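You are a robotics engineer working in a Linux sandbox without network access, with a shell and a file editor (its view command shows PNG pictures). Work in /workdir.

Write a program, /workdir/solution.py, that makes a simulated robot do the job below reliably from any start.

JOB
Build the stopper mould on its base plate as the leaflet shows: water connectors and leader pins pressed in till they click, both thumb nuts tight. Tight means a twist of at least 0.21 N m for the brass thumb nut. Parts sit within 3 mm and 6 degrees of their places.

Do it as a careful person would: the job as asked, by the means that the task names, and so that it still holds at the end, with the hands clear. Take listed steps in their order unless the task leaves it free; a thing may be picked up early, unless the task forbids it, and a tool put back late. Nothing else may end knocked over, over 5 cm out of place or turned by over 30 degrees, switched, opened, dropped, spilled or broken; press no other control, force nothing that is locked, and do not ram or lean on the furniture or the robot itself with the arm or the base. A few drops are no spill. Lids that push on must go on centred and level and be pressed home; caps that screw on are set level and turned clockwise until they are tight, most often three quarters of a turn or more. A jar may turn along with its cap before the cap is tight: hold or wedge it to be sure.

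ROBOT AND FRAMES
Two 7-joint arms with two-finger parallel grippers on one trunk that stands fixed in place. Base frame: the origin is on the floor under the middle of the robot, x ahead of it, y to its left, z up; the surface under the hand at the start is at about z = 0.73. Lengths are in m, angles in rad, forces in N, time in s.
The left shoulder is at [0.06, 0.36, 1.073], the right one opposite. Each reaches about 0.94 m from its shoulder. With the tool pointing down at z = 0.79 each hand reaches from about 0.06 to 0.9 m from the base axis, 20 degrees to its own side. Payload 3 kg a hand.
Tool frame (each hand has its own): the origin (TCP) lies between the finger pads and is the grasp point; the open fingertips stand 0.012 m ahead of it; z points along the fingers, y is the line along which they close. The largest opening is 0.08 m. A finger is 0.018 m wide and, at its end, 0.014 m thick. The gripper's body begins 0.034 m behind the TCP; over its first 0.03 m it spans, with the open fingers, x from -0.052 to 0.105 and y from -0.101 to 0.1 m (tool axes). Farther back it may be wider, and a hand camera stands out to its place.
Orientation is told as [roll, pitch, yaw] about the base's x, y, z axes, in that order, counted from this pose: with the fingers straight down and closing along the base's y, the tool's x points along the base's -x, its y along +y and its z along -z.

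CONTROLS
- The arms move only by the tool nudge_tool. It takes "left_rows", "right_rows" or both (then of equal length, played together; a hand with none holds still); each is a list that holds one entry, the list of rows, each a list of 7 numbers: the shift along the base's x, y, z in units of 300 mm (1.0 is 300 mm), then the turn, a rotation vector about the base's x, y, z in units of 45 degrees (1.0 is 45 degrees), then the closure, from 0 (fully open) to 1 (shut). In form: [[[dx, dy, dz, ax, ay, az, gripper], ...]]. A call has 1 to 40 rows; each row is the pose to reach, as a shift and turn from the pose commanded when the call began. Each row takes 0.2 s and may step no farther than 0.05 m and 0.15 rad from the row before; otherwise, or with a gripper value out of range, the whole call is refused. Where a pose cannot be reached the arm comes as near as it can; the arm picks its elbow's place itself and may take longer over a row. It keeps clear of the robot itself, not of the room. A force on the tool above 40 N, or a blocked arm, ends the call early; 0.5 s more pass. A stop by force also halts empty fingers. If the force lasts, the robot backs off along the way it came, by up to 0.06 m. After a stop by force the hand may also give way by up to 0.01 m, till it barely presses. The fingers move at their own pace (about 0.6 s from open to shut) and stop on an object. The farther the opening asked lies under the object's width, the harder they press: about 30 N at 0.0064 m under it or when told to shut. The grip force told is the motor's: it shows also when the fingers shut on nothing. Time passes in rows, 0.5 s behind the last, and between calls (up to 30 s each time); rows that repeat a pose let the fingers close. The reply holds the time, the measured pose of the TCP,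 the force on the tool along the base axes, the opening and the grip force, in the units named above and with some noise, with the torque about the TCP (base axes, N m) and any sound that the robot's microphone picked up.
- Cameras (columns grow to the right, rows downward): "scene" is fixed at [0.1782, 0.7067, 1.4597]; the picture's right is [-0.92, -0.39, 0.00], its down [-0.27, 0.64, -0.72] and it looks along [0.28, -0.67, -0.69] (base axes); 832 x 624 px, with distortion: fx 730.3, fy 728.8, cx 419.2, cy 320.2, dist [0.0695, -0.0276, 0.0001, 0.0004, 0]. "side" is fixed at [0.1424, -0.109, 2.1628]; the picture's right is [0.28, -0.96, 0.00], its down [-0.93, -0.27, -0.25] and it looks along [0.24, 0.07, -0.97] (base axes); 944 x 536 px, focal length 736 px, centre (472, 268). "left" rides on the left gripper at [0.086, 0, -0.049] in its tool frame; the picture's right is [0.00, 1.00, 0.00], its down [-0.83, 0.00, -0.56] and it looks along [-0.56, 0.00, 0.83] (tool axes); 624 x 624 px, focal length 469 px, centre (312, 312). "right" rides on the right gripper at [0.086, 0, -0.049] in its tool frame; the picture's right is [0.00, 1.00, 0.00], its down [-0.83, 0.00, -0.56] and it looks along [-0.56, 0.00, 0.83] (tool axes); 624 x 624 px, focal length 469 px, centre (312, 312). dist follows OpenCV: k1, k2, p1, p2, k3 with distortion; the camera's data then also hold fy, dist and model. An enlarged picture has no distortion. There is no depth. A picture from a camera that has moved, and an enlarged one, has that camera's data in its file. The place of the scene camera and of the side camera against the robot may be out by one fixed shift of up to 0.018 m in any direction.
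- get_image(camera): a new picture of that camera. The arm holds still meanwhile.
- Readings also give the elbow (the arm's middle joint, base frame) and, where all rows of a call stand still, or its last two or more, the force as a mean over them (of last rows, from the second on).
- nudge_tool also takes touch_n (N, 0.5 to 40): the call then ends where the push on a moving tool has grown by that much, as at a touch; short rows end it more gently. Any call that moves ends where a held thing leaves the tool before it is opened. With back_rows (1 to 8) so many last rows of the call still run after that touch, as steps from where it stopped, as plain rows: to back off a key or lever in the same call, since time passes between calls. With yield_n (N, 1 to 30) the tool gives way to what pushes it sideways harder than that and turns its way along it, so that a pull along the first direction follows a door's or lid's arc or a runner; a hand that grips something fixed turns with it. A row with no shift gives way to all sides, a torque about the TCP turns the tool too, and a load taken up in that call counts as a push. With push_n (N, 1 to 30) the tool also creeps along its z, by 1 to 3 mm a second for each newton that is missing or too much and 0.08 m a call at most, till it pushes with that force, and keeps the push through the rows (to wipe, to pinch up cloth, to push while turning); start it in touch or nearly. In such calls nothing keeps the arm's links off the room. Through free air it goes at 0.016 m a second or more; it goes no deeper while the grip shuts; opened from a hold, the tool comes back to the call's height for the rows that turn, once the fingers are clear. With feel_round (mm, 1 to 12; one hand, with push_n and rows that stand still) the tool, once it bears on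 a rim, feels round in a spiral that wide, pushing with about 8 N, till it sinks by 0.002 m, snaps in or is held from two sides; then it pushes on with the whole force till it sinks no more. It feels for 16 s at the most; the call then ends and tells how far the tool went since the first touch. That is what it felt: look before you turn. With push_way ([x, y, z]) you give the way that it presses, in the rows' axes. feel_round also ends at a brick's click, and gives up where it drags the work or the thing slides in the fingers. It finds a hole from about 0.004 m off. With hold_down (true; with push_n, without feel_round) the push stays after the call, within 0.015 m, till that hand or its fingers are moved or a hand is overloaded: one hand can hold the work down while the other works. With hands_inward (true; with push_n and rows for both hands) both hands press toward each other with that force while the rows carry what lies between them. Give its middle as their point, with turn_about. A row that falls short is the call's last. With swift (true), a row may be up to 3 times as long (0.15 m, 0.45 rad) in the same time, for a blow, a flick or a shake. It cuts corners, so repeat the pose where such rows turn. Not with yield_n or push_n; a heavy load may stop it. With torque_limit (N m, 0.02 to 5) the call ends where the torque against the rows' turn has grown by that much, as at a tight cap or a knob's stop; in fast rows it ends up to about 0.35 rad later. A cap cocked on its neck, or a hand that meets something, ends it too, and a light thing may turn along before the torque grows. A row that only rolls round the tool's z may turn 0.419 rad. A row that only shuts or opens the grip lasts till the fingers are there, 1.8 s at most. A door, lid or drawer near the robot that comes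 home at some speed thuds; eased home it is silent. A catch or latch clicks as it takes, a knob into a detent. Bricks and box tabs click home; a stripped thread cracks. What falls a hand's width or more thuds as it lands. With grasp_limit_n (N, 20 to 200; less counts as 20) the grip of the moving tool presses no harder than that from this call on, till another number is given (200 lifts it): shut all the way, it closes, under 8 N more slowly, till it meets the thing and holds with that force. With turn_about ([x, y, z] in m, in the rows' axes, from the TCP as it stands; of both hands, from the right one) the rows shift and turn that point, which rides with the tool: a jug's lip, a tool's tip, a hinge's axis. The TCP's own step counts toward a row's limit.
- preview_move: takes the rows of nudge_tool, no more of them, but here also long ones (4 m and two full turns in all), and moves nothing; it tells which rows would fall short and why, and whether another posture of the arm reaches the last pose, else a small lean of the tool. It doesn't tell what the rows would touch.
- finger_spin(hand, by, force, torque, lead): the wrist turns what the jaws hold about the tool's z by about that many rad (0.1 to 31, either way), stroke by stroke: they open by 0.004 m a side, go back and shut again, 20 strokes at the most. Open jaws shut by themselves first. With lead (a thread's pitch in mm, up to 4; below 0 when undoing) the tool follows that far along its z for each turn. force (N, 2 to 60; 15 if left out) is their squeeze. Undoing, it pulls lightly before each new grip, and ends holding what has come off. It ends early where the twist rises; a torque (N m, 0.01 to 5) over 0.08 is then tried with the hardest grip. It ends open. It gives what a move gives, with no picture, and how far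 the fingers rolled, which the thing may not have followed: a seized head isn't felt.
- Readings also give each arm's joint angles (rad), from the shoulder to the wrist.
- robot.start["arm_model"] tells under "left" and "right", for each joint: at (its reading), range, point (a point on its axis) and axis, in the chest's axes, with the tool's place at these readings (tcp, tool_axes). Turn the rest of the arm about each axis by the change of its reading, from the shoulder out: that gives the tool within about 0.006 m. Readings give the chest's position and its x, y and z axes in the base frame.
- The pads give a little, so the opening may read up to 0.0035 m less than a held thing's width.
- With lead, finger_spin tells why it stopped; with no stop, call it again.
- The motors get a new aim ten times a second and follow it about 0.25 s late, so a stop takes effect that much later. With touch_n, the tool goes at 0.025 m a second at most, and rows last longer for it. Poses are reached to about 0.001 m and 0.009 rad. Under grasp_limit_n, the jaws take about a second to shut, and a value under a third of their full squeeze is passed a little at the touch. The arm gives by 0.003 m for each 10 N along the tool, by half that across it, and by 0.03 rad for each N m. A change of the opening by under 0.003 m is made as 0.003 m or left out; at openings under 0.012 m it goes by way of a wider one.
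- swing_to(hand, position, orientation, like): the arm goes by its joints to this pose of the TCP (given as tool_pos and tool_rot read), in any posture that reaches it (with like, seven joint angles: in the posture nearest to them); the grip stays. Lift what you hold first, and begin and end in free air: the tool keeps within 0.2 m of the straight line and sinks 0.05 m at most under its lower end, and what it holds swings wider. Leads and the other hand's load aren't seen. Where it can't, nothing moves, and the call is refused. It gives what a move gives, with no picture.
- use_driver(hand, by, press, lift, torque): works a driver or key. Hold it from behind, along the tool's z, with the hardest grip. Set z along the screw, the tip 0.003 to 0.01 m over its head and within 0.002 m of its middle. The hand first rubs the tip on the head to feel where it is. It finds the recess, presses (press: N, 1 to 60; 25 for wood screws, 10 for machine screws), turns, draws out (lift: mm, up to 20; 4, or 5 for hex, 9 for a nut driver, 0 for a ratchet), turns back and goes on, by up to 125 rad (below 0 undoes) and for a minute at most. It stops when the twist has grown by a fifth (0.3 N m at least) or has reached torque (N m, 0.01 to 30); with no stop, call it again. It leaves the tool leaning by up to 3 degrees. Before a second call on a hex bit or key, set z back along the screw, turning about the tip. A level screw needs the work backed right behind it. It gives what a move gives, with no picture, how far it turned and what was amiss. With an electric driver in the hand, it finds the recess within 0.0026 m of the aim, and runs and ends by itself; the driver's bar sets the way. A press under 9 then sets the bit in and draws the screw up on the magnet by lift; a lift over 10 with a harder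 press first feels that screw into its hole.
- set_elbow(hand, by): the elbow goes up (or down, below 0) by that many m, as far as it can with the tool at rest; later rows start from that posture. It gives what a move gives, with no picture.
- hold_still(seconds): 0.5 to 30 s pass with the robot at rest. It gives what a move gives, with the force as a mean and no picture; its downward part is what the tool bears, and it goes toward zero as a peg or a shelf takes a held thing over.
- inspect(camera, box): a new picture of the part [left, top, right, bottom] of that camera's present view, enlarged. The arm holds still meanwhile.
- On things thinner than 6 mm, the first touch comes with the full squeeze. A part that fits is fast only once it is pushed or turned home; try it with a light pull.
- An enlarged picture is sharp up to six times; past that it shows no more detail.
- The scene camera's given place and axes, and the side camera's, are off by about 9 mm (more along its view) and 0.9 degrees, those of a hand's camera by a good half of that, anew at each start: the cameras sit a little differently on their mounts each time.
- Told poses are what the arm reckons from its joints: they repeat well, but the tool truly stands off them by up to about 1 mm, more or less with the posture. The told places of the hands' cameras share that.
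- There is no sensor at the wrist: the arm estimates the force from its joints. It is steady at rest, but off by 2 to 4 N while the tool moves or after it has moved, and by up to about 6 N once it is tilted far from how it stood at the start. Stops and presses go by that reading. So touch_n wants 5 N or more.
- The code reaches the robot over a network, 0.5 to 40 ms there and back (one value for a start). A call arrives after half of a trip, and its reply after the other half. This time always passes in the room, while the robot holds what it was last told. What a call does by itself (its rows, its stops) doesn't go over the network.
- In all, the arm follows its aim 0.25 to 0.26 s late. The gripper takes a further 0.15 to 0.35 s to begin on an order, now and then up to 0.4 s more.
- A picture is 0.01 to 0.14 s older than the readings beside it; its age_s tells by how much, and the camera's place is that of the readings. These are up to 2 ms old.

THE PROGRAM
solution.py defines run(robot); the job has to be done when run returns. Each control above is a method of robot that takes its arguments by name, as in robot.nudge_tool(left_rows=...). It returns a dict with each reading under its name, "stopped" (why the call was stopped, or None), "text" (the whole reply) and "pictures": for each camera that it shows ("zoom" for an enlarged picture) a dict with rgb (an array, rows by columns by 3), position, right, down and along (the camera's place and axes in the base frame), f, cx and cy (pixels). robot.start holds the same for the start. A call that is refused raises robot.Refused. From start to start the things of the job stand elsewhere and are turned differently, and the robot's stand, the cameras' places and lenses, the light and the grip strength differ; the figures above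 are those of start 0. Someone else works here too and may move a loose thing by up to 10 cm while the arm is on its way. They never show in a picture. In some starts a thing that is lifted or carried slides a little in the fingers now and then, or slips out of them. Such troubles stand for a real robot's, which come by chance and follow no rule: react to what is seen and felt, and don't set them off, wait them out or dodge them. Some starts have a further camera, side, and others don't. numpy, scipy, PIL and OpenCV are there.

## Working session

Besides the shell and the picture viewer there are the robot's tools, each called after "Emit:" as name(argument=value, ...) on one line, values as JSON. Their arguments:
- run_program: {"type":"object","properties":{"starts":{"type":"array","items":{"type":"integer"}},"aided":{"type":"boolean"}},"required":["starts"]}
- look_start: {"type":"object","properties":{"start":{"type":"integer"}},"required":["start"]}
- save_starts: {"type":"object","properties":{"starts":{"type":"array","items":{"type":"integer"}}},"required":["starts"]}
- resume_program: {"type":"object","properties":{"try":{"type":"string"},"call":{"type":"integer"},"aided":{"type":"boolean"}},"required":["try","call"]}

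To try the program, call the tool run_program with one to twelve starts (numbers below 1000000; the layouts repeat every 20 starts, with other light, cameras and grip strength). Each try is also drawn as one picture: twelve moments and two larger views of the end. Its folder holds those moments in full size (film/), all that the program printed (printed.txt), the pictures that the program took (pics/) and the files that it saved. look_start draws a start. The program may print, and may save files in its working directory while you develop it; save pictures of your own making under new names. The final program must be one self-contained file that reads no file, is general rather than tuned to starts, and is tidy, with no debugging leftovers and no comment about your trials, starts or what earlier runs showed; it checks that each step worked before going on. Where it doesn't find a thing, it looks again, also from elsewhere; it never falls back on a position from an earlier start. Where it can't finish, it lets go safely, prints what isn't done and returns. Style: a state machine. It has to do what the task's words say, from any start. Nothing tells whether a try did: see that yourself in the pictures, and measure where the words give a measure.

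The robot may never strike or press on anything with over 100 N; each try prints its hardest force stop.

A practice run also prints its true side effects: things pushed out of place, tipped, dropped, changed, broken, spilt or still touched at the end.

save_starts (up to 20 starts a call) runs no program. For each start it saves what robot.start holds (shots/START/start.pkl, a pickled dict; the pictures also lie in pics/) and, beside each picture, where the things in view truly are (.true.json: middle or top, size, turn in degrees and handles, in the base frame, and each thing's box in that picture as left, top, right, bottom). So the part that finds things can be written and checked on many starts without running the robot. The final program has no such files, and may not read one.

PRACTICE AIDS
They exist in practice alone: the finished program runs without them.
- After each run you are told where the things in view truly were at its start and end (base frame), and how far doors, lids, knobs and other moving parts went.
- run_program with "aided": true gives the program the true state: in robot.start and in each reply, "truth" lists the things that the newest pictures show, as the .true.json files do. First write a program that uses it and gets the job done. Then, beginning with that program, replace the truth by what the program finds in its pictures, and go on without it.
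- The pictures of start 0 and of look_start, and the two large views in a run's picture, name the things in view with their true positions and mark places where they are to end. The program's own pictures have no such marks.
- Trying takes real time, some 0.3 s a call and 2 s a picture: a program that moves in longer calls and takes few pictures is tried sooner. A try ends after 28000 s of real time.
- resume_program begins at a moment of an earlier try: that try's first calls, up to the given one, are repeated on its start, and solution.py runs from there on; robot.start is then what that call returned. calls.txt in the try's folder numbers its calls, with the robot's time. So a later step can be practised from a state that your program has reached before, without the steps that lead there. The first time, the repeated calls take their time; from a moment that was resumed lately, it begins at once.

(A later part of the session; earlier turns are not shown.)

```bash
cd /workdir && cat src/d_find.py; cat off.py
```

```text
# ---------------------------------------------------------------- finding things

FAINT, PLAUSIBLE, SURE, CLEAR, BEYOND_DOUBT = 0.2, 0.4, 0.6, 0.7, 0.8
STRAY = 0.15


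class Overview:
    """Several views of the bench, laid together as if seen from straight above.
    Things are looked for only so far as they may stray from an area, if one is given."""

    STEP = 1.5 * MM

    def __init__(self, views, level, area):
        eyes = np.array([view.eye[:2] for view in views])
        self.views, self.level, self.low = views, level, eyes.min(axis=0) - [0.15, 0.22]
        self.size = tuple(np.ceil((eyes.max(axis=0) + [0.3, 0.22] - self.low) / self.STEP).astype(int))
        cells = np.dstack(np.meshgrid(*map(np.arange, self.size))) * self.STEP + self.low
        points = np.insert(cells, 2, level, axis=-1)
        self.within = ~self.cover([]) if area is None else cv2.distanceTransform(
            np.uint8(~self.cover([area])), cv2.DIST_L2, 3) < STRAY / self.STEP
        self.sheets = []
        for view in views:
            seen = view.shows(points[::4, ::4].reshape(-1, 3)).reshape(points[::4, ::4].shape[:2])
            seen = cv2.erode(cv2.resize(seen.astype(np.float32), self.size), np.ones((5, 5)))
            left, top, width, height = cv2.boundingRect(np.uint8(seen > 0))
            seen, pixels = seen[top:top + height, left:left + width], view.project(points[top:top + height, left:left + width])
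            rgb, heeded = sample(cv2.GaussianBlur(view.rgb, (0, 0), 0.8), pixels), sample(view.heeded, pixels) * seen / 255
            edges = bearings(structure(rgb / view.white, 0.6), 3 * view.faint) * heeded[..., None]
            self.sheets.append((view, np.array([left, top]), np.dstack([edges, seen]).astype(np.float16), rgb))

    def layer(self, height, colour):
        """Edge directions and one colour's presence at a height above the bench. Steel shows by its glints."""
        total = np.zeros((*self.size[::-1], 4), np.float32)
        for view, corner, edges, rgb in self.sheets:
            edges, ratio = np.float32(edges), 1 - height / (view.eye[2] - self.level)
            warp = np.c_[np.eye(2) * ratio, (view.eye[:2] - self.low) / self.STEP * (1 - ratio) + corner * ratio]
            glints = cv2.dilate(np.hypot(edges[..., 0], edges[..., 1]), np.ones((2, 2)))
            paint = glints if colour == "steel" else colour_match(colour, rgb / view.white, view.level) * edges[..., 2]
            total += cv2.warpAffine(np.dstack([edges, paint]).astype(np.float32), warp, self.size)
        return total[..., [0, 1, 3]] / np.maximum(total[..., 2:3], 1)

    def cover(self, polygons):
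        """The cells that these polygons cover."""
        mask = np.zeros(self.size[::-1], np.uint8)
        for polygon in polygons:
            cv2.fillConvexPoly(mask, np.rint((polygon - self.low) / self.STEP).astype(np.int32), 1)
        return mask > 0

    def floors(self, known):
        """The heights at which a thing may rest, each with its free cells: the bench's, then the plates' and racks'."""
        tops = np.array([thing.top - self.level for thing in known])
        flat = np.array([isinstance(thing.kind.shape, Block) for thing in known])
        found = [(0.0, self.within & ~self.cover(thing.footprint(2 * MM) for thing in known))]
        for height in np.unique(np.round(tops[flat], 3)):
            under, over = (itertools.compress(known, chosen)
                           for chosen in (flat & (np.abs(tops - height) < MM), tops > height + 3 * MM))
            found.append((height, self.cover(thing.footprint(8 * MM) for thing in under)
                          & ~self.cover(thing.footprint() for thing in over)))
        return [(height, free) for height, free in found if free.any()]

    def guesses(self, kind, attitude, floor, free):
        """The poses at which a resting thing's outline and colour suit the free cells, as (merit, pose)."""
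        shape = kind.shape
        rest = shift(z=floor) @ shape.attitudes()[attitude]
        above = carry(inverse(rest), Z * 5.0)
        edges = shape.edges(above)
        points, tangents = carry(rest, edges[:, :3]), edges[:, 3:] @ rest[:3, :3].T
        if isinstance(shape, Turned) and attitude != "lying":
            radii = np.hypot(points[:, 0], points[:, 1])
            plain = np.abs(points[:, 2] - points[radii > 0.9 * radii.max(), 2].max()) < 3 * MM
        else:
            plain = points[:, 2] > carry(rest, Z * shape.half)[2] - MM
        points, tangents = points[plain], tangents[plain]
        weights = rarity(tangents)[:, None] * (1 - tangents[:, 2:] ** 2)
        colour, low, high = kind.paint[0]
        skin = carry(rest, shape.skin(above, low * MM, high * MM))
        around = np.insert(trace(Thing(kind, rest).footprint(5 * MM), 2 * MM), 2, 0, axis=1)
        radius = np.linalg.norm(around, axis=1).max()
        reach = int(radius / self.STEP) + 3
        left, top, width, height = cv2.boundingRect(free.astype(np.uint8))
        layer = cv2.copyMakeBorder(self.layer(np.median(points[:, 2]), colour), *[reach] * 4, cv2.BORDER_CONSTANT)
        layer = layer[top:top + height + 2 * reach, left:left + width + 2 * reach]
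        if isinstance(shape, Block):
            yaws = np.linspace(0, np.pi, int(np.pi * radius / (4 * MM)), endpoint=False)
        else:
            layer[..., 2] -= long_patches(layer[..., 2], int(1.3 * reach))
            yaws = np.linspace(0, 2 * np.pi, int(radius / MM), endpoint=False) if attitude == "lying" else [0.0]
        best, best_yaw = np.full((height, width), -1, np.float32), np.zeros((height, width))
        correlate = correlator(layer)
        for yaw in yaws:
            template = np.zeros((2 * reach + 1, 2 * reach + 1, 3), np.float32)
            doubled = 2 * (np.arctan2(tangents[:, 1], tangents[:, 0]) + yaw)
            directions = np.c_[np.cos(doubled), np.sin(doubled), 0 * doubled] * weights
            for marks, values in ((points, directions), (skin, 0.5 * Z), (around, -0.6 * Z)):
                cells = np.rint(carry(spin(Z, yaw), marks) / self.STEP).astype(int) + reach
                np.add.at(template, (cells[:, 1], cells[:, 0]), values / max(len(marks), 1))
            merit = correlate(cv2.GaussianBlur(template, (0, 0), 0.7))[:height, :width]
            best_yaw[merit > best] = yaw
            best = np.maximum(best, merit)
        best[~free[top:top + height, left:left + width]] = -1
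        peaks = np.argwhere((best == cv2.dilate(best, np.ones((9, 9)))) & (best > 0.12))
        return [(best[row, column], shift(*self.low + self.STEP * np.array([left + column, top + row]), self.level)
                 @ spin(Z, best_yaw[row, column]) @ rest) for row, column in sorted(peaks, key=lambda at: -best[*at])[:16]]

    def leads(self, kind, known, upset):
        """Where a thing of this kind may be. An upset one may rest any way up, and on other things."""
        ways = itertools.product(kind.shape.attitudes() if upset else [kind.rests], self.floors(known)[:None if upset else 1])
        guesses = [guess for attitude, (floor, free) in ways for guess in self.guesses(kind, attitude, floor, free)]
        solids = [(thing.kind.shape, thing.frame) for thing in known]
        found = []
        for merit, frame in sorted(guesses, key=lambda guess: -guess[0])[:40]:
            lead = Thing(kind, frame)
            lead = settle(lead, self.views, others=solids_near(solids, lead.middle) if upset else ())
            found.append(Thing(kind, lead.frame, (lead.score + merit) / 2) if upset else lead)
            if not upset and len({tuple(each.middle.round(2)) for each in found if each.score > CLEAR}) > kind.count + 1:
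                break
        return [lead for lead in found if lead.score > FAINT]


def correlator(image):
    """A function that correlates an image with a template, summed over the channels."""
    rows, columns = map(cv2.getOptimalDFTSize, image.shape[:2])

    def spectra(source):
        return [cv2.dft(cv2.copyMakeBorder(plane, 0, rows - plane.shape[0], 0, columns - plane.shape[1], cv2.BORDER_CONSTANT),
                        nonzeroRows=len(plane)) for plane in cv2.split(source)]

    own = spectra(image)
    return lambda template: cv2.idft(sum(cv2.mulSpectrums(a, b, 0, conjB=True) for a, b in zip(own, spectra(template))),
                                     flags=cv2.DFT_SCALE | cv2.DFT_REAL_OUTPUT)


def solids_near(solids, point):
    """Those of some (shape, pose) that may hide a point from a camera above it."""
    return [(shape, frame) for shape, frame in solids
            if np.linalg.norm(carry(frame, Z * shape.half) - point) < np.linalg.norm(shape.half) + 0.08]


def long_patches(image, reach):
    """The part of an image's brightness that belongs to patches at least twice this long."""
    opened = []
    for angle in np.arange(8) * np.pi / 8:
        end = np.rint(reach * np.array([np.cos(angle), np.sin(angle)])).astype(int)
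        kernel = cv2.line(np.zeros((2 * reach + 1,) * 2, np.uint8), reach - end, reach + end, 1)
        opened.append(cv2.morphologyEx(image, cv2.MORPH_OPEN, kernel))
    return np.max(opened, axis=0)


def nearest_views(views, point):
    return sorted((view for view in views if view.shows(point[None])[0]),
                  key=lambda view: np.linalg.norm(view.eye - point))[:4]


def graded(kind, frame, views, others=()):
    """A thing, scored by how well its edges and its colours show. Each view may be a little off,
    and a glare may hide the colours in some."""
    shares, counts, paints = [], [], []
    for view in views:
        own = fit(kind.shape, frame, [view], freedoms([(X, 0.5 * MM), (Y, 0.5 * MM)]), 1.5 * MM, others)
        share, count = support(kind.shape, own, [view], 0.6 * MM, others, even=True)
        shares, counts = shares + [share], counts + [count]
        paints.append(paint_match(kind, own, view, others) if count else 0)
    if not any(counts):
        return Thing(kind, frame)
    paint = (np.average(paints, weights=counts) + max(paints)) / 2
    return Thing(kind, frame, np.average(shares, weights=counts) * np.clip(0.2 + 2 * paint, 0, 1))


def by_score(thing):
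    return thing.score


def settle(thing, views, reach=5 * MM, others=()):
    """Shifts and turns a resting thing to suit the views, and scores it. One that lies is tried both ways round."""
    shape, views = thing.kind.shape, nearest_views(views, thing.middle)
    ways = freedoms([(X, reach), (Y, reach)], [(Z, 0.15 if thing.has_heading else 0)])
    starts = [thing] + [thing.turned(rotation(Z * np.pi))] * int(thing.lies and not shape.reversible)
    return max((graded(thing.kind, fit(shape, start.frame, views, ways, reach, others, thing.middle), views, others)
                for start in starts), key=by_score)


def settle_around(thing, views, others):
    """The same for a thing that may have moved or rolled a little."""
    found = settle(thing, views, 4 * MM, others)
    for angle in np.arange(6) * np.pi / 3:
        if found.score < CLEAR:
            start = Thing(thing.kind, shift(6 * MM * np.cos(angle), 6 * MM * np.sin(angle)) @ thing.frame)
            found = max(found, settle(start, views, 4 * MM, others), key=lambda option: option.score + 0.03 * (option is found))
    return max(found, settle(found, views, 2 * MM, others), key=by_score) if found.lies else found


def shows_bore(frame, view):
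    """Whether the upper end of a standing connector is the one with the bore."""
    frames = np.array([shift(x, y) @ frame for x, y in itertools.product(np.linspace(-4, 4, 21) * MM, repeat=2)])
    return any(support(CONNECTOR_BORE, frames[i], [view], 0.4 * MM)[0] > CLEAR
               for i in np.argsort(-promise(CONNECTOR_BORE, frames, [view], 0.2 * MM))[:8])


def faced(thing, views, others):
    """A part whose faces differ mainly by their holes, turned over if the face that shows is the other one."""
    def evidence(frame):
        share, count = support(shape, frame, views, 0.6 * MM, others)
        return (share - 0.3) * count

    shape, wrong = thing.kind.shape, False
    over = thing.frame @ shift(z=shape.height) @ spin(X, np.pi)
    if isinstance(shape, Block) and not shape.reversible:
        wrong = evidence(over) > evidence(thing.frame) + 5
    elif shape is CONNECTOR and not thing.lies and views:
        wrong = thing.stands != any(shows_bore(thing.frame if thing.stands else over, view) for view in views)
    return Thing(thing.kind, over, thing.score) if wrong else thing


def leaning_poses(thing, views, others):
    """Poses at which a thing may lean on something, from ever finer samples round the most promising ones."""
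    shape = thing.kind.shape
    tilt = min(15 * MM / shape.half.max(), 0.3)
    spread = np.array([9 * MM] * 3 + [tilt, tilt, tilt * isinstance(shape, Block)])
    samples = np.random.default_rng(0).normal(size=(4000, 6))
    samples[0] = 0
    frames = thing.frame[None]
    for fineness in (1, 0.4, 0.16):
        twists, motions = samples * spread * fineness, np.tile(np.eye(4), (len(samples), 1, 1))
        motions[:, :3, :3] = Rotation.from_rotvec(twists[:, 3:]).as_matrix()
        motions[:, :3, 3] = twists[:, :3] + Z * shape.half - motions[:, :3, :3] @ (Z * shape.half)
        frames = frames[np.arange(len(samples)) % len(frames)] @ motions
        frames = frames[np.argsort(-promise(shape, frames, views, (0.3 + 1.5 * fineness) * MM, others))[:20]]
    return frames[::4]


def tumbled(thing):
    """A thing in all the attitudes and headings in which it may rest at its spot."""
    shape = thing.kind.shape
    spot = shift(*thing.middle[:2], carry(thing.frame, shape.corners(0))[:, 2].min())
    starts = [Thing(thing.kind, spot @ rest) for rest in shape.attitudes().values()]
    return [start.turned(rotation(Z * yaw)) for start in starts for yaw in np.arange(8 if start.has_heading else 1) * np.pi / 8]


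def locate(leads, views, others, level):
    """The thing that close views show at some leads. It may also lean on something that stands at this level."""
    resting = max((settle_around(lead, views, others) for lead in leads), key=by_score)
    if FAINT < resting.score < BEYOND_DOUBT and resting.kind.shape.half.max() < 0.03:
        other = max((settle(start, views, 4 * MM, others) for start in tumbled(resting)), key=by_score)
        if other.score > resting.score + 0.03:
            resting = settle_around(other, views, others)
    if resting.score > CLEAR or len(views) < 2:
        return faced(resting, views, others)
    kind, shape = resting.kind, resting.kind.shape
    ways = freedoms([(axis, 2 * MM) for axis in (X, Y, Z)], [(axis, 3 * MM / shape.half.max()) for axis in (X, Y, Z)])
    starts = [lead.turned(rotation(Z * half)) for lead in leads for half in (0, np.pi)[:1 + lead.lies]]
    frames = [fit(shape, frame, views, ways, 3 * MM, others, Thing(kind, frame).middle)
              for start in starts for frame in leaning_poses(start, views, others)]
    frames = [frame for frame in frames if carry(frame, shape.corners(0))[:, 2].min() > level - 2 * MM]
    best = max(frames, key=lambda frame: support(shape, frame, views, 0.6 * MM, others, even=True)[0], default=resting.frame)
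    leaning = graded(kind, best, views, others)
    return faced(leaning if leaning.score > resting.score + 0.1 else resting, views, others)


def find_in_fingers(shape, frame, tool, views, others):
    """The pose of a held part, which may have slid or swung between the pads, or None."""
    x, y, z = tool[:3, :3].T
    ways = freedoms([(x, 1.5 * MM), (y, MM), (z, 1.5 * MM)], [(x, 0.01), (y, 0.02), (z, 0.01)])

    def merit(option, tolerance=0.4 * MM):
        distance, angle = gap(option, frame)
        return support(shape, option, views, tolerance, others)[0] - 6 * distance - 0.15 * angle

    slides = itertools.product(np.arange(-9, 10, 3) * MM, np.arange(-6, 13, 3) * MM, np.arange(-32, 33, 4) * DEG)
    starts = [tool @ shift(dx, 0, dz) @ spin(Y, swing) @ inverse(tool) @ frame for dx, dz, swing in slides]
    starts = [frame, *sorted(starts, key=lambda option: -merit(option, 1.2 * MM))[:16]]
    near, *far = (fit(shape, start, views, ways, 3 * MM, others, tool[:3, 3]) for start in starts)
    far = max(far, key=merit)
    dev_view("held", views[0], [(shape, near)], f"near {merit(near):.2f} far {merit(far):.2f} {np.array(gap(far, frame)) / (MM, DEG)} shift {(near[:3, 3] - frame[:3, 3]) @ tool[:3, :3] * 1e3} turn {gap(near, frame)[1] / DEG:.1f}", others)  # DEV
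    if merit(far) > max(merit(near) + 0.1, 0.75 * PLAUSIBLE):
        return far
    return near if merit(near) > FAINT else None


def relief(view, partner, level, solids):
    """Points on whatever else stands about, from two pictures taken a little apart."""
    def detail(source):
        grey = cv2.pyrDown(source.image.mean(axis=2))
        return grey - cv2.GaussianBlur(grey, (0, 0), 3)

    def lens(source):
        return np.array([[source.focal, 0, source.centre[0]], [0, source.focal, source.centre[1]], [0, 0, 2]]) / 2

    def window(image):
        return cv2.blur(image, (7, 7))

    first, second = detail(view), detail(partner)
    between = inverse(partner.camera) @ view.camera
    step = 2 / (view.focal * np.linalg.norm(between[:3, 3]))
    nearness = np.arange(0.7, 7.5, step)
    energy = window(first * first)
    likeness = np.zeros((len(nearness), *first.shape), np.float32)
    for layer, value in zip(likeness, nearness):
        warp = lens(partner) @ (between[:3, :3] + value * np.outer(between[:3, 3], Z)) @ np.linalg.inv(lens(view))
        warped = cv2.warpPerspective(second, warp, first.shape[::-1], flags=cv2.WARP_INVERSE_MAP | cv2.INTER_LINEAR)
        layer[:] = 2 * window(first * warped) / (energy + window(warped * warped) + 2)
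    best = np.array([row.argmax(axis=0) + 1 for row in likeness[1:-1].swapaxes(0, 1)])
    before, at, after = np.take_along_axis(likeness, best + np.array([-1, 0, 1])[:, None, None], 0)
    np.put_along_axis(likeness, np.clip(best + np.arange(-2, 3)[:, None, None], 0, len(nearness) - 1), -1, 0)
    rival = likeness.max(axis=0)
    fine = np.clip(0.5 * (before - after) / np.minimum(before - 2 * at + after, -1e-6), -0.5, 0.5)
    pixels = 2 * np.dstack(np.meshgrid(*map(np.arange, first.shape[::-1])))
    rays = np.insert((pixels - view.centre) / view.focal, 2, 1, axis=-1)
    points = carry(view.camera, rays / (nearness[best] + fine * step)[..., None])
    smooth = np.abs(best - cv2.medianBlur(best.astype(np.uint8), 9)) <= 1
    sure = ((at > 0.75) & (at > rival + 0.12) & smooth & (points[..., 2] > level + 14 * MM)).astype(np.uint8)
    for known, margin in ((view.screens, MM), (solids, 12 * MM)):
        for shape, frame in known:
            cv2.fillConvexPoly(sure, np.rint(view.outline(shape, frame, margin) / 2).astype(np.int32), 0)
    _, patches, facts, _ = cv2.connectedComponentsWithStats(cv2.morphologyEx(sure, cv2.MORPH_OPEN, np.ones((3, 3))))
    return points[(patches > 0) & (facts[patches, cv2.CC_STAT_AREA] > 300)]
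import glob,pickle,time,sys,json,os
for f in ('a_geom','kin','b_shapes','c_vision','d_find','e_hand','f_plan','g_build','z_dev'):
    exec(compile(open(f'/workdir/src/{f}.py').read(),f,'exec'))
del print
dev_masks=lambda v:None
def state(run,call=None):
    fs=sorted(glob.glob(f'/workdir/runs/{run}/state_*.pkl'))
    f=fs[-1] if call is None else [f for f in fs if int(os.path.basename(f)[6:10])<=call][-1]
    return restore(open(f,'rb').read(),None,os.path.dirname(f))
def getview(run,call,b,width=0.08,side=None):
    f=glob.glob(f'/workdir/runs/{run}/pics/{call:03d}_*.png')[0]; j=json.load(open(f[:-3]+'json')); j['rgb']=cv2.imread(f)[...,::-1]
    side=side or ('left' if 'left' in f else 'right'); h=[h for h in b.hands if h.side==side][0]
    v=View(j,h.mount,h.white); t=v.told@inverse(CAMERA); v.screens=[(FINGER,t@shift(0,s*(width/2+FINGER.half[1]+MM),-0.034)) for s in (1,-1)]; v.tool=t
    return v
def calls(run): return [int(os.path.basename(f).split('_')[0]) for f in sorted(glob.glob(f'/workdir/runs/{run}/pics/*.png'))]
def draw(v,items,scale=1,others=()):
    im=cv2.resize(np.clip(v.image[...,::-1],0,255).astype(np.uint8),None,fx=scale,fy=scale,interpolation=cv2.INTER_CUBIC)
    for shape,frame in items:
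        for p in v.edges_of(shape,frame,others)[1]: cv2.circle(im,tuple(int(x*16) for x in (p+.5)*scale-.5),12,(255,0,255),-1,cv2.LINE_AA,4)
    return im
def picno(run,call):
    cs=[int(l.split()[0]) for l in open(f'/workdir/runs/{run}/calls.txt') if l.split()[-1] in('get_image','inspect')]
    ps=[p for p in sorted(set(calls(run))) if p>0]
    return dict(zip(cs[::-1],ps[::-1]))[call]
def view_at(run,call,b,hand,width=0.08):
    return getview(run,picno(run,call),b,width,hand.side)
def ab(k): return ''.join(w[0] for w in k.name.split())
def topview(site,centre,half=0.16,px=480,tools=()):
    im=np.full((px,px,3),40,np.uint8); k=px/2/half
    def P(p): return np.c_[px/2-(p[:,1]-centre[1])*k,px/2-(p[:,0]-centre[0])*k]
    pts=site.cloud(); pts=pts[np.argsort(pts[:,2])]; cols=cv2.applyColorMap(np.uint8(np.clip((pts[:,2]-site.level)*1600,0,255))[:,None],cv2.COLORMAP_TURBO)[:,0]
    for p,c in zip(P(pts),cols): cv2.circle(im,tuple(int(v) for v in p),2,[int(x) for x in c],-1)
    for t in site.things: cv2.putText(im,ab(t.kind),tuple(int(v) for v in P(t.middle[None])[0]),0,0.45,(255,255,255),1)
    for tool,op in tools:
        for lo,hi in hand_boxes(op):
            c=np.array(list(itertools.product(*zip(lo,hi)))); cv2.polylines(im,[cv2.convexHull(P(carry(tool,c)).astype(np.int32))],True,(255,255,255),1)
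    return im
```

```bash
cd /workdir && cat src/a_geom.py | sed -n 1,82p; sed -n 1,336p src/b_shapes.py
```

```text
"""Builds the stopper mould on its base plate, following the leaflet.

Lengths are in metres unless a name or comment says mm; poses are 4 x 4 matrices.
"""
import contextlib
import copy
import functools
import itertools
from dataclasses import dataclass

import cv2
import numpy as np
from scipy.optimize import least_squares
from scipy.spatial import cKDTree
from scipy.spatial.transform import Rotation

MM = 0.001
DEG = np.pi / 180
X, Y, Z = np.eye(3)


# ---------------------------------------------------------------- geometry

def rotation(vector):
    return cv2.Rodrigues(np.asarray(vector, float))[0]


def rotation_vector(matrix):
    return Rotation.from_matrix(matrix).as_rotvec()


def pose(turn=None, place=(0, 0, 0)):
    result = np.eye(4)
    if turn is not None:
        result[:3, :3] = turn
    result[:3, 3] = place
    return result


def shift(x=0.0, y=0.0, z=0.0):
    return pose(None, (x, y, z))


def spin(axis, angle):
    return pose(rotation(axis * angle))


def inverse(frame):
    return pose(frame[:3, :3].T, -frame[:3, :3].T @ frame[:3, 3])


def carry(frame, points):
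    return np.asarray(points) @ frame[:3, :3].T + frame[:3, 3]


def unit(vectors):
    return vectors / (np.linalg.norm(vectors, axis=-1, keepdims=True) + 1e-12)


def heading(frame, axis=0):
    return np.arctan2(frame[1, axis], frame[0, axis])


def gap(a, b):
    """Distance and angle between two poses."""
    return (np.linalg.norm(a[:3, 3] - b[:3, 3]),
            np.linalg.norm(rotation_vector(a[:3, :3] @ b[:3, :3].T)))


def align(a, b):
    """The smallest rotation that takes direction a to direction b."""
    axis = np.cross(a, b)
    return rotation(unit(axis) * np.arctan2(np.linalg.norm(axis), np.dot(a, b)))


DOWNWARD = pose(np.diag([-1.0, 1.0, -1.0]))


def tool_down(place, yaw=0.0, lean=0.0):
    """The tool pointing down; a positive lean raises its camera."""
    return shift(*place) @ spin(Z, yaw) @ spin(Y, lean) @ DOWNWARD


# ---------------------------------------------------------------- shapes

def circle(centre, radius, spacing):
    """Points and tangents of a level circle."""
    count = 4 * max(3, int(np.pi / 2 * radius / spacing))
    angles = np.arange(count) * 2 * np.pi / count
    outward = np.c_[np.cos(angles), np.sin(angles), np.zeros(count)]
    return np.hstack([centre + radius * outward, np.cross(Z, outward)])


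def line(a, b, spacing):
    """Points and tangents of a straight edge."""
    a, b = np.asarray(a, float), np.asarray(b, float)
    count = max(1, int(np.linalg.norm(b - a) / spacing))
    along = (np.arange(count)[:, None] + 0.5) / count
    return np.hstack([a + (b - a) * along, np.tile(unit(b - a), (count, 1))])


def trace(polygon, spacing):
    """Evenly spaced points round a polygon."""
    closed = np.vstack([polygon, polygon[:1]])
    way = np.r_[0, np.cumsum(np.linalg.norm(np.diff(closed, axis=0), axis=1))]
    stops = np.linspace(0, way[-1], int(np.clip(way[-1] / spacing, 12, 400)), endpoint=False)
    return np.stack([np.interp(stops, way, values) for values in closed.T], axis=1)


class Turned:
    """A body of revolution about z. The profile lists (height, radius) in mm."""

    SPACING = 1.2 * MM

    def __init__(self, profile, bore=0.0, reversible=False):
        self.profile = np.array(profile, float) * MM
        self.bore, self.reversible = bore * MM, reversible
        self.height, radius = self.profile.max(axis=0)
        self.half = np.array([radius, radius, self.height / 2])
        self.walls = np.array([[*a, *b] for a, b in itertools.pairwise(self.profile) if b[0] > a[0]])
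        steps = [point for i, point in enumerate(self.profile) if i in (0, len(profile) - 1)
                 or point[0] in (self.profile[i - 1, 0], self.profile[i + 1, 0])]
        self.rims = np.vstack([circle(Z * h, r, self.SPACING) for h, r in steps])
        self.mouths = [circle(Z * h, self.bore, self.SPACING) for h in (0, self.height)]

    def radius_at(self, height):
        return np.interp(height, *self.profile.T, left=0, right=0)

    def corners(self, margin):
        """Points that span the body, grown by a margin."""
        return np.vstack([circle(Z * (h + margin * (2 * h / self.height - 1)), r + margin, 4 * MM)[:, :3]
                          for h, r in self.profile])

    def surface(self):
        """Points all over the body, for keeping clear of it."""
        heights = np.linspace(0, self.height, int(self.height / (4 * MM)) + 2)
        rings = (*self.profile, *zip(heights, self.radius_at(heights)))
        return np.vstack([circle(Z * h, r, 2 * MM)[:, :3] for h, r in rings])

    def edges(self, eye):
        """The edges that show from a point, as rows of point and tangent."""
        distance = np.hypot(*eye[:2]) + 1e-9
        toward = np.array([*eye[:2] / distance, 0])
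        across = np.cross(Z, toward)
        found = [self.rims]
        for h0, r0, h1, r1 in self.walls:
            cosine = (r0 + (r1 - r0) / (h1 - h0) * (eye[2] - h0)) / distance
            for side in (1, -1) if abs(cosine) < 0.9 else ():
                outward = cosine * toward + side * np.sqrt(1 - cosine ** 2) * across
                found.append(line(Z * h0 + r0 * outward, Z * h1 + r1 * outward, self.SPACING))
        if self.bore and not 0 < eye[2] < self.height:
            found.append(self.mouths[int(eye[2] > 0)])
        found = np.vstack(found)
        mouth = np.hypot(found[:, 0], found[:, 1]) < self.bore + 1e-6
        return found[mouth | ~self.hides(found[:, :3], eye)]

    def hides(self, points, eye):
        """Which points lie behind the body, seen from the eye."""
        ray = (eye - points)[:, None]
        start = points[:, None]
        h0, r0, h1, r1 = self.walls.T
        ends = (np.stack([h0 + 0.2 * MM, h1 - 0.2 * MM])[:, None] - start[..., 2]) / (ray[..., 2] + 1e-12)
        first, last = np.maximum(ends.min(0), 0), np.minimum(ends.max(0), 1)
        nearest = -np.sum(start[..., :2] * ray[..., :2], -1) / (np.sum(ray[..., :2] ** 2, -1) + 1e-12)
        at = start + ray * np.clip(nearest, first, last)[..., None]
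        radius = r0 + (r1 - r0) * (at[..., 2] - h0) / (h1 - h0)
        return np.any((first < last) & (np.hypot(at[..., 0], at[..., 1]) < radius - 0.25 * MM), axis=1)

    def skin(self, eye, low, high):
        """Points of the surface between two heights that face the eye."""
        heights, angles = np.meshgrid(np.linspace(low, high, 7)[1:-1], np.arange(12) * np.pi / 6)
        outward = np.c_[np.cos(angles.ravel()), np.sin(angles.ravel()), np.zeros(angles.size)]
        points = outward * self.radius_at(heights.ravel())[:, None] + Z * heights.ravel()[:, None]
        found = [points[np.sum(unit(eye - points) * outward, axis=1) > 0.3]]
        for end, facing in ((0, eye[2] < 0), (-1, eye[2] > self.height)):
            h, r = self.profile[end]
            if facing and low <= h <= high:
                found.append(circle(Z * h, (r + self.bore) / 2, 2 * MM)[:, :3])
        found = np.vstack(found)
        return found[~self.hides(found, eye)]

    def attitudes(self):
        """The ways in which it can rest on a level surface."""
        result = {"upright": pose()}
        h, r = self.profile.T
        if not self.reversible and self.height < 15 * r[-1]:
            result["inverted"] = shift(z=self.height) @ spin(X, np.pi)
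        ahead = h > self.height / 2
        slope = max(np.min((r[i] - r[~ahead]) / (h[i] - h[~ahead])) for i in np.flatnonzero(ahead))
        lying = spin(Y, np.pi / 2 - np.arctan(slope)) @ shift(z=-self.height / 2)
        result["lying"] = shift(z=-carry(lying, np.c_[r, 0 * r, h])[:, 2].min()) @ lying
        return result

    def resting_up(self, up):
        """Which way is up, in its own axes, once it has sunk into the attitude nearest to this one."""
        rise = min((1, -1, self.attitudes()["lying"][2, 2]), key=lambda z: abs(np.arcsin(z) - np.arcsin(0.999 * up[2])))
        return unit(up * [1, 1, 0]) * np.sqrt(1 - rise ** 2) + Z * rise


class Block:
    """A box standing on z = 0 with holes along x, given as (x, radius of the rim) in mm."""

    SPACING = 2.5 * MM

    def __init__(self, size, holes=(), blind=(), floors=()):
        self.half = np.array(size) * MM / 2
        self.height, self.reversible = 2 * self.half[2], not blind and not floors
        self.holes = [(s * x * MM, r * MM) for x, r in (*holes, *blind) for s in ((1, -1) if x else (1,))]
        through = [(s * x * MM, r * MM) for x, r in (*holes, *floors) for s in ((1, -1) if x else (1,))]
        self.mouths = [np.vstack([np.zeros((0, 6))] + [circle([x, 0, z], r, 2 * MM) for x, r in found])
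                       for z, found in ((0, through), (self.height, self.holes))]
        self.sides = []
        for along, a, b in ((0, 1, 2), (1, 0, 2), (2, 0, 1)):
            for sa, sb in itertools.product((1, -1), repeat=2):
                na, nb = np.eye(3)[a] * sa, np.eye(3)[b] * sb
                middle = (na + nb + Z) * self.half
                reach = np.eye(3)[along] * self.half
                self.sides.append((middle, na, nb, line(middle - reach, middle + reach, self.SPACING)))

    def corners(self, margin):
        return np.array(list(itertools.product((1, -1), repeat=3))) * (self.half + margin) + Z * self.half

    def surface(self):
        grid = np.stack(np.meshgrid(*(np.linspace(-1, 1, int(h / (3 * MM)) + 2) for h in self.half)), -1)
        rim = trace(np.array([(1, 1, 2), (1, -1, 2), (-1, -1, 2), (-1, 1, 2)]) * self.half, 1.5 * MM)
        return np.vstack([(grid[np.abs(grid).max(axis=-1) == 1] + Z) * self.half, rim])

    def edges(self, eye):
        found = [edge for middle, na, nb, edge in self.sides
                 if max(unit(eye - middle) @ na, unit(eye - middle) @ nb) > 0.08]
        if not 0 < eye[2] < self.height:
            found.append(self.mouths[int(eye[2] > 0)])
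        return np.vstack([np.zeros((0, 6))] + found)

    def hides(self, points, eye):
        half = self.half - 0.3 * MM
        ends = (np.stack([-half, half])[:, None] + Z * self.half - points) / (eye - points + 1e-12)
        return np.maximum(ends.min(0).max(1), 0) < np.minimum(ends.max(0).min(1), 1)

    def skin(self, eye, low, high):
        grid = np.array(list(itertools.product(np.linspace(-0.85, 0.85, 8), (-0.7, 0.7))))
        found = []
        for axis, sign in itertools.product(range(3), (1, -1)):
            points = (np.insert(grid, axis, sign, axis=1) + Z) * self.half
            if unit(eye - points.mean(axis=0))[axis] * sign > 0.4:
                found.append(points)
        return np.vstack([np.zeros((0, 3))] + found)

    def attitudes(self):
        result = {"upright": pose()}
        if not self.reversible:
            result["inverted"] = shift(z=self.height) @ spin(X, np.pi)
        if self.half[2] > 0.4 * self.half.max():
            result["lying"] = shift(z=self.half[0]) @ spin(Y, np.pi / 2) @ shift(z=-self.half[2])
            result["sideways"] = shift(z=self.half[1]) @ spin(X, np.pi / 2) @ shift(z=-self.half[2])
        return result

    def resting_up(self, up):
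        return np.sign(up) * (np.abs(up) == np.abs(up).max())


class Assembly:
    """The base plate with its posts, and the parts on it as (shape, pose). The origin is on the plate's
    face, midway between the posts; x runs along them toward the IN port, y toward the ports."""

    PORTS = np.array([[34, 58, 0], [-34, 58, 0]]) * MM
    SLAB = (Block((244, 122, 16)), shift(0, 17 * MM, -16 * MM))
    POSTS = [(shape, shift(x=side * x * MM)) for side in (1, -1) for x, shape in (
        (86, Turned([(0, 5), (101, 5), (102, 4)])), (50, Turned([(0, 6), (48.5, 6), (50, 4.5)])))]

    def __init__(self, parts=()):
        self.members = [self.SLAB, *self.POSTS, *parts]

    def edges(self, eye):
        found = [circle(port, 13 * MM, 1.5 * MM) for port in self.PORTS]
        for shape, frame in self.members:
            edges = shape.edges(carry(inverse(frame), eye))[::1 if isinstance(shape, Block) else 2]
            found.append(np.hstack([carry(frame, edges[:, :3]), edges[:, 3:] @ frame[:3, :3].T]))
        found = np.vstack(found)
        found = found[found[:, 2] > -1e-6]
        return found[~self.hides(found[:, :3], eye)]

    def hides(self, points, eye):
        return np.any([shape.hides(carry(inverse(frame), points), carry(inverse(frame), eye))
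                       for shape, frame in self.members], axis=0)

    def surface(self):
        return np.vstack([carry(frame, shape.surface()) for shape, frame in self.members])


@dataclass(frozen=True, eq=False)
class Kind:
    """A kind of thing. Its paint lists (colour, lowest height, highest height), and
    the fingertips go as far as 'grip' under its top; all in mm."""

    name: str
    shape: object
    paint: tuple = ()
    grip: float = 0.0
    count: int = 1
    rests: str = "upright"


CONNECTOR = Turned([(0, 3.9), (1.1, 5), (12, 5), (12, 8.3), (12.7, 8.8), (27.3, 8.8), (28, 8.3), (28, 4.5),
                    (32.8, 4.5), (33.8, 3.5), (35, 3.5), (36, 4.5), (40.5, 4.5), (41, 4)])
CONNECTOR_BORE = Turned([(40.9, 2.7), (41, 2.7)])
BLUE_CONNECTOR, RED_CONNECTOR = (
    Kind(f"{colour} connector", CONNECTOR, ((colour, 12, 28), ("brass", 1, 12), ("brass", 28, 40)), 10.5, 1, "lying")
    for colour in ("blue", "red"))
EJECTOR_PLATE = Kind("black ejector plate", Block((128, 56, 14), [(50, 7.6)], [(0, 8.3), (26, 8.3)]),
                     (("black", 0, 14),), 10)
EJECTOR_PIN = Kind("ejector pin", Turned([(0, 7), (6, 7), (6, 4), (87, 4), (88, 3)]), (("steel", 12, 88),), 18, 3)
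RETAINER_PLATE = Kind("red retainer plate", Block((128, 56, 10), [(0, 5.9), (26, 5.9), (50, 7.6)]),
                      (("red", 0, 10),), 7.3)
SPRING = Kind("return spring", Turned([(0, 12.5), (2.5, 12.5), (2.5, 11.3), (22, 11.3), (22, 12.5), (24.5, 12.5)],
                                      6.5, True), (("yellow", 0, 24.5),), 9, 2)
RISER = Kind("riser block", Block((40, 56, 50), [(0, 7)]), (("green", 0, 50),), 13, 2)
CORE_PLATE = Kind("silver core plate", Block((212, 56, 18), [(86, 6.8)], [(0, 11.9), (26, 11.9), (50, 7.2)],
                                             [(0, 5.7), (26, 5.7)]), (("steel", 0, 18),), 14)
LEADER_PIN = Kind("leader pin", Turned([(0, 4.8), (1.2, 6), (13, 6), (13, 8), (21.6, 8), (21.6, 7.6), (22.7, 6),
                                        (37, 6), (41, 4)]), (("jet", 0, 41),), 16, 2, "lying")
CORE = Kind("copper core", Turned([(0, 11), (6, 11), (6, 8.6), (32.5, 7.7), (34, 6.3)], 4.3),
            (("copper", 0, 34),), 16, 3)
CLAMP_PLATE = Kind("blue clamp plate", Block((212, 56, 10), [(0, 10.1), (26, 10.1), (50, 9.7), (86, 6.8)]),
                   (("blue", 0, 10),), 7.3)
NUT = Kind("thumb nut", Turned([(0, 9), (12, 9), (15, 13.8), (27, 13.8), (28, 13)], 5.6), (("brass", 0, 28),), 9, 2)
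PIN_RACK = Kind("pin rack", Block((124, 34, 16), blind=[(0, 8.3), (45, 8.3)]), (("cream", 0, 16),))
LONG_RACK = Kind("long rack", Block((178, 34, 16), blind=[(24, 6.6), (72, 6.6)]), (("cream", 0, 16),))
BASE_PLATE = Kind("base plate", Assembly.SLAB[0])
PIN_POCKETS = [shift(x * MM, 0, 5 * MM) for x in (-45, 0, 45)]


@dataclass(frozen=True)
class Step:
    """One part's place on the base plate, and the height at which its foot meets what guides it; in mm."""

    kind: Kind
    x: float
    y: float
    z: float
    mouth: float
    finish: str = "lay"

    @property
    def place(self):
        return shift(self.x * MM, self.y * MM, self.z * MM)


STEPS = (
    Step(BLUE_CONNECTOR, 34, 58, -12, 0, "press"),
    Step(RED_CONNECTOR, -34, 58, -12, 0, "press"),
    Step(EJECTOR_PLATE, 0, 0, 0, 50),
    *(Step(EJECTOR_PIN, x, 0, 8, 14) for x in (0, 26, -26)),
    Step(RETAINER_PLATE, 0, 0, 14, 96),
    *(Step(SPRING, x, 0, 24, 50) for x in (50, -50)),
    *(Step(RISER, x, 0, 0, 102) for x in (86, -86)),
    Step(CORE_PLATE, 0, 0, 50, 102),
    *(Step(LEADER_PIN, x, 0, 55, 68, "press") for x in (50, -50)),
    *(Step(CORE, x, 0, 62, 96) for x in (0, 26, -26)),
    Step(CLAMP_PLATE, 0, 0, 68, 102),
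    *(Step(NUT, x, 0, 78, 102, "screw") for x in (86, -86)),
)
PARTS = tuple(dict.fromkeys(step.kind for step in STEPS))


@dataclass(eq=False)
class Thing:
    """One thing on the bench, and how well the pictures bore it out."""

    kind: Kind
    frame: np.ndarray
    score: float = 0.0

    @property
    def middle(self):
        return carry(self.frame, Z * self.kind.shape.half)

    @property
    def top(self):
        return carry(self.frame, self.kind.shape.corners(0))[:, 2].max()

    @property
    def up(self):
        return self.kind.shape.resting_up(self.frame[2, :3])

    @property
    def lies(self):
        return abs(self.up[2]) < 0.9

    @property
    def stands(self):
        return self.up[2] >= 0.9

    @property
    def has_heading(self):
        return self.lies or isinstance(self.kind.shape, Block)

    def turned(self, turn):
        """The thing after a rotation about its middle."""
        return Thing(self.kind, pose(turn, self.middle) @ shift(*-self.middle) @ self.frame)

    def straightened(self):
        """The thing as it would rest if nothing tilted it."""
        return self.turned(align(self.frame[:3, :3] @ self.up, Z))

    def footprint(self, margin=0.0):
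        """The outline seen from above, as a convex polygon."""
        corners = carry(self.frame, self.kind.shape.corners(margin))
        return cv2.convexHull(corners[:, :2].astype(np.float32))[:, 0]

    def matches(self, other):
        """Whether another is of the same kind, and at about the same spot."""
        return self.kind is other.kind and np.linalg.norm((self.middle - other.middle)[:2]) < 0.02

    def encloses(self, points, margin):
        half = self.kind.shape.half
        return np.all(np.abs(carry(inverse(self.frame), points) - Z * half) < half + margin, axis=-1)
```

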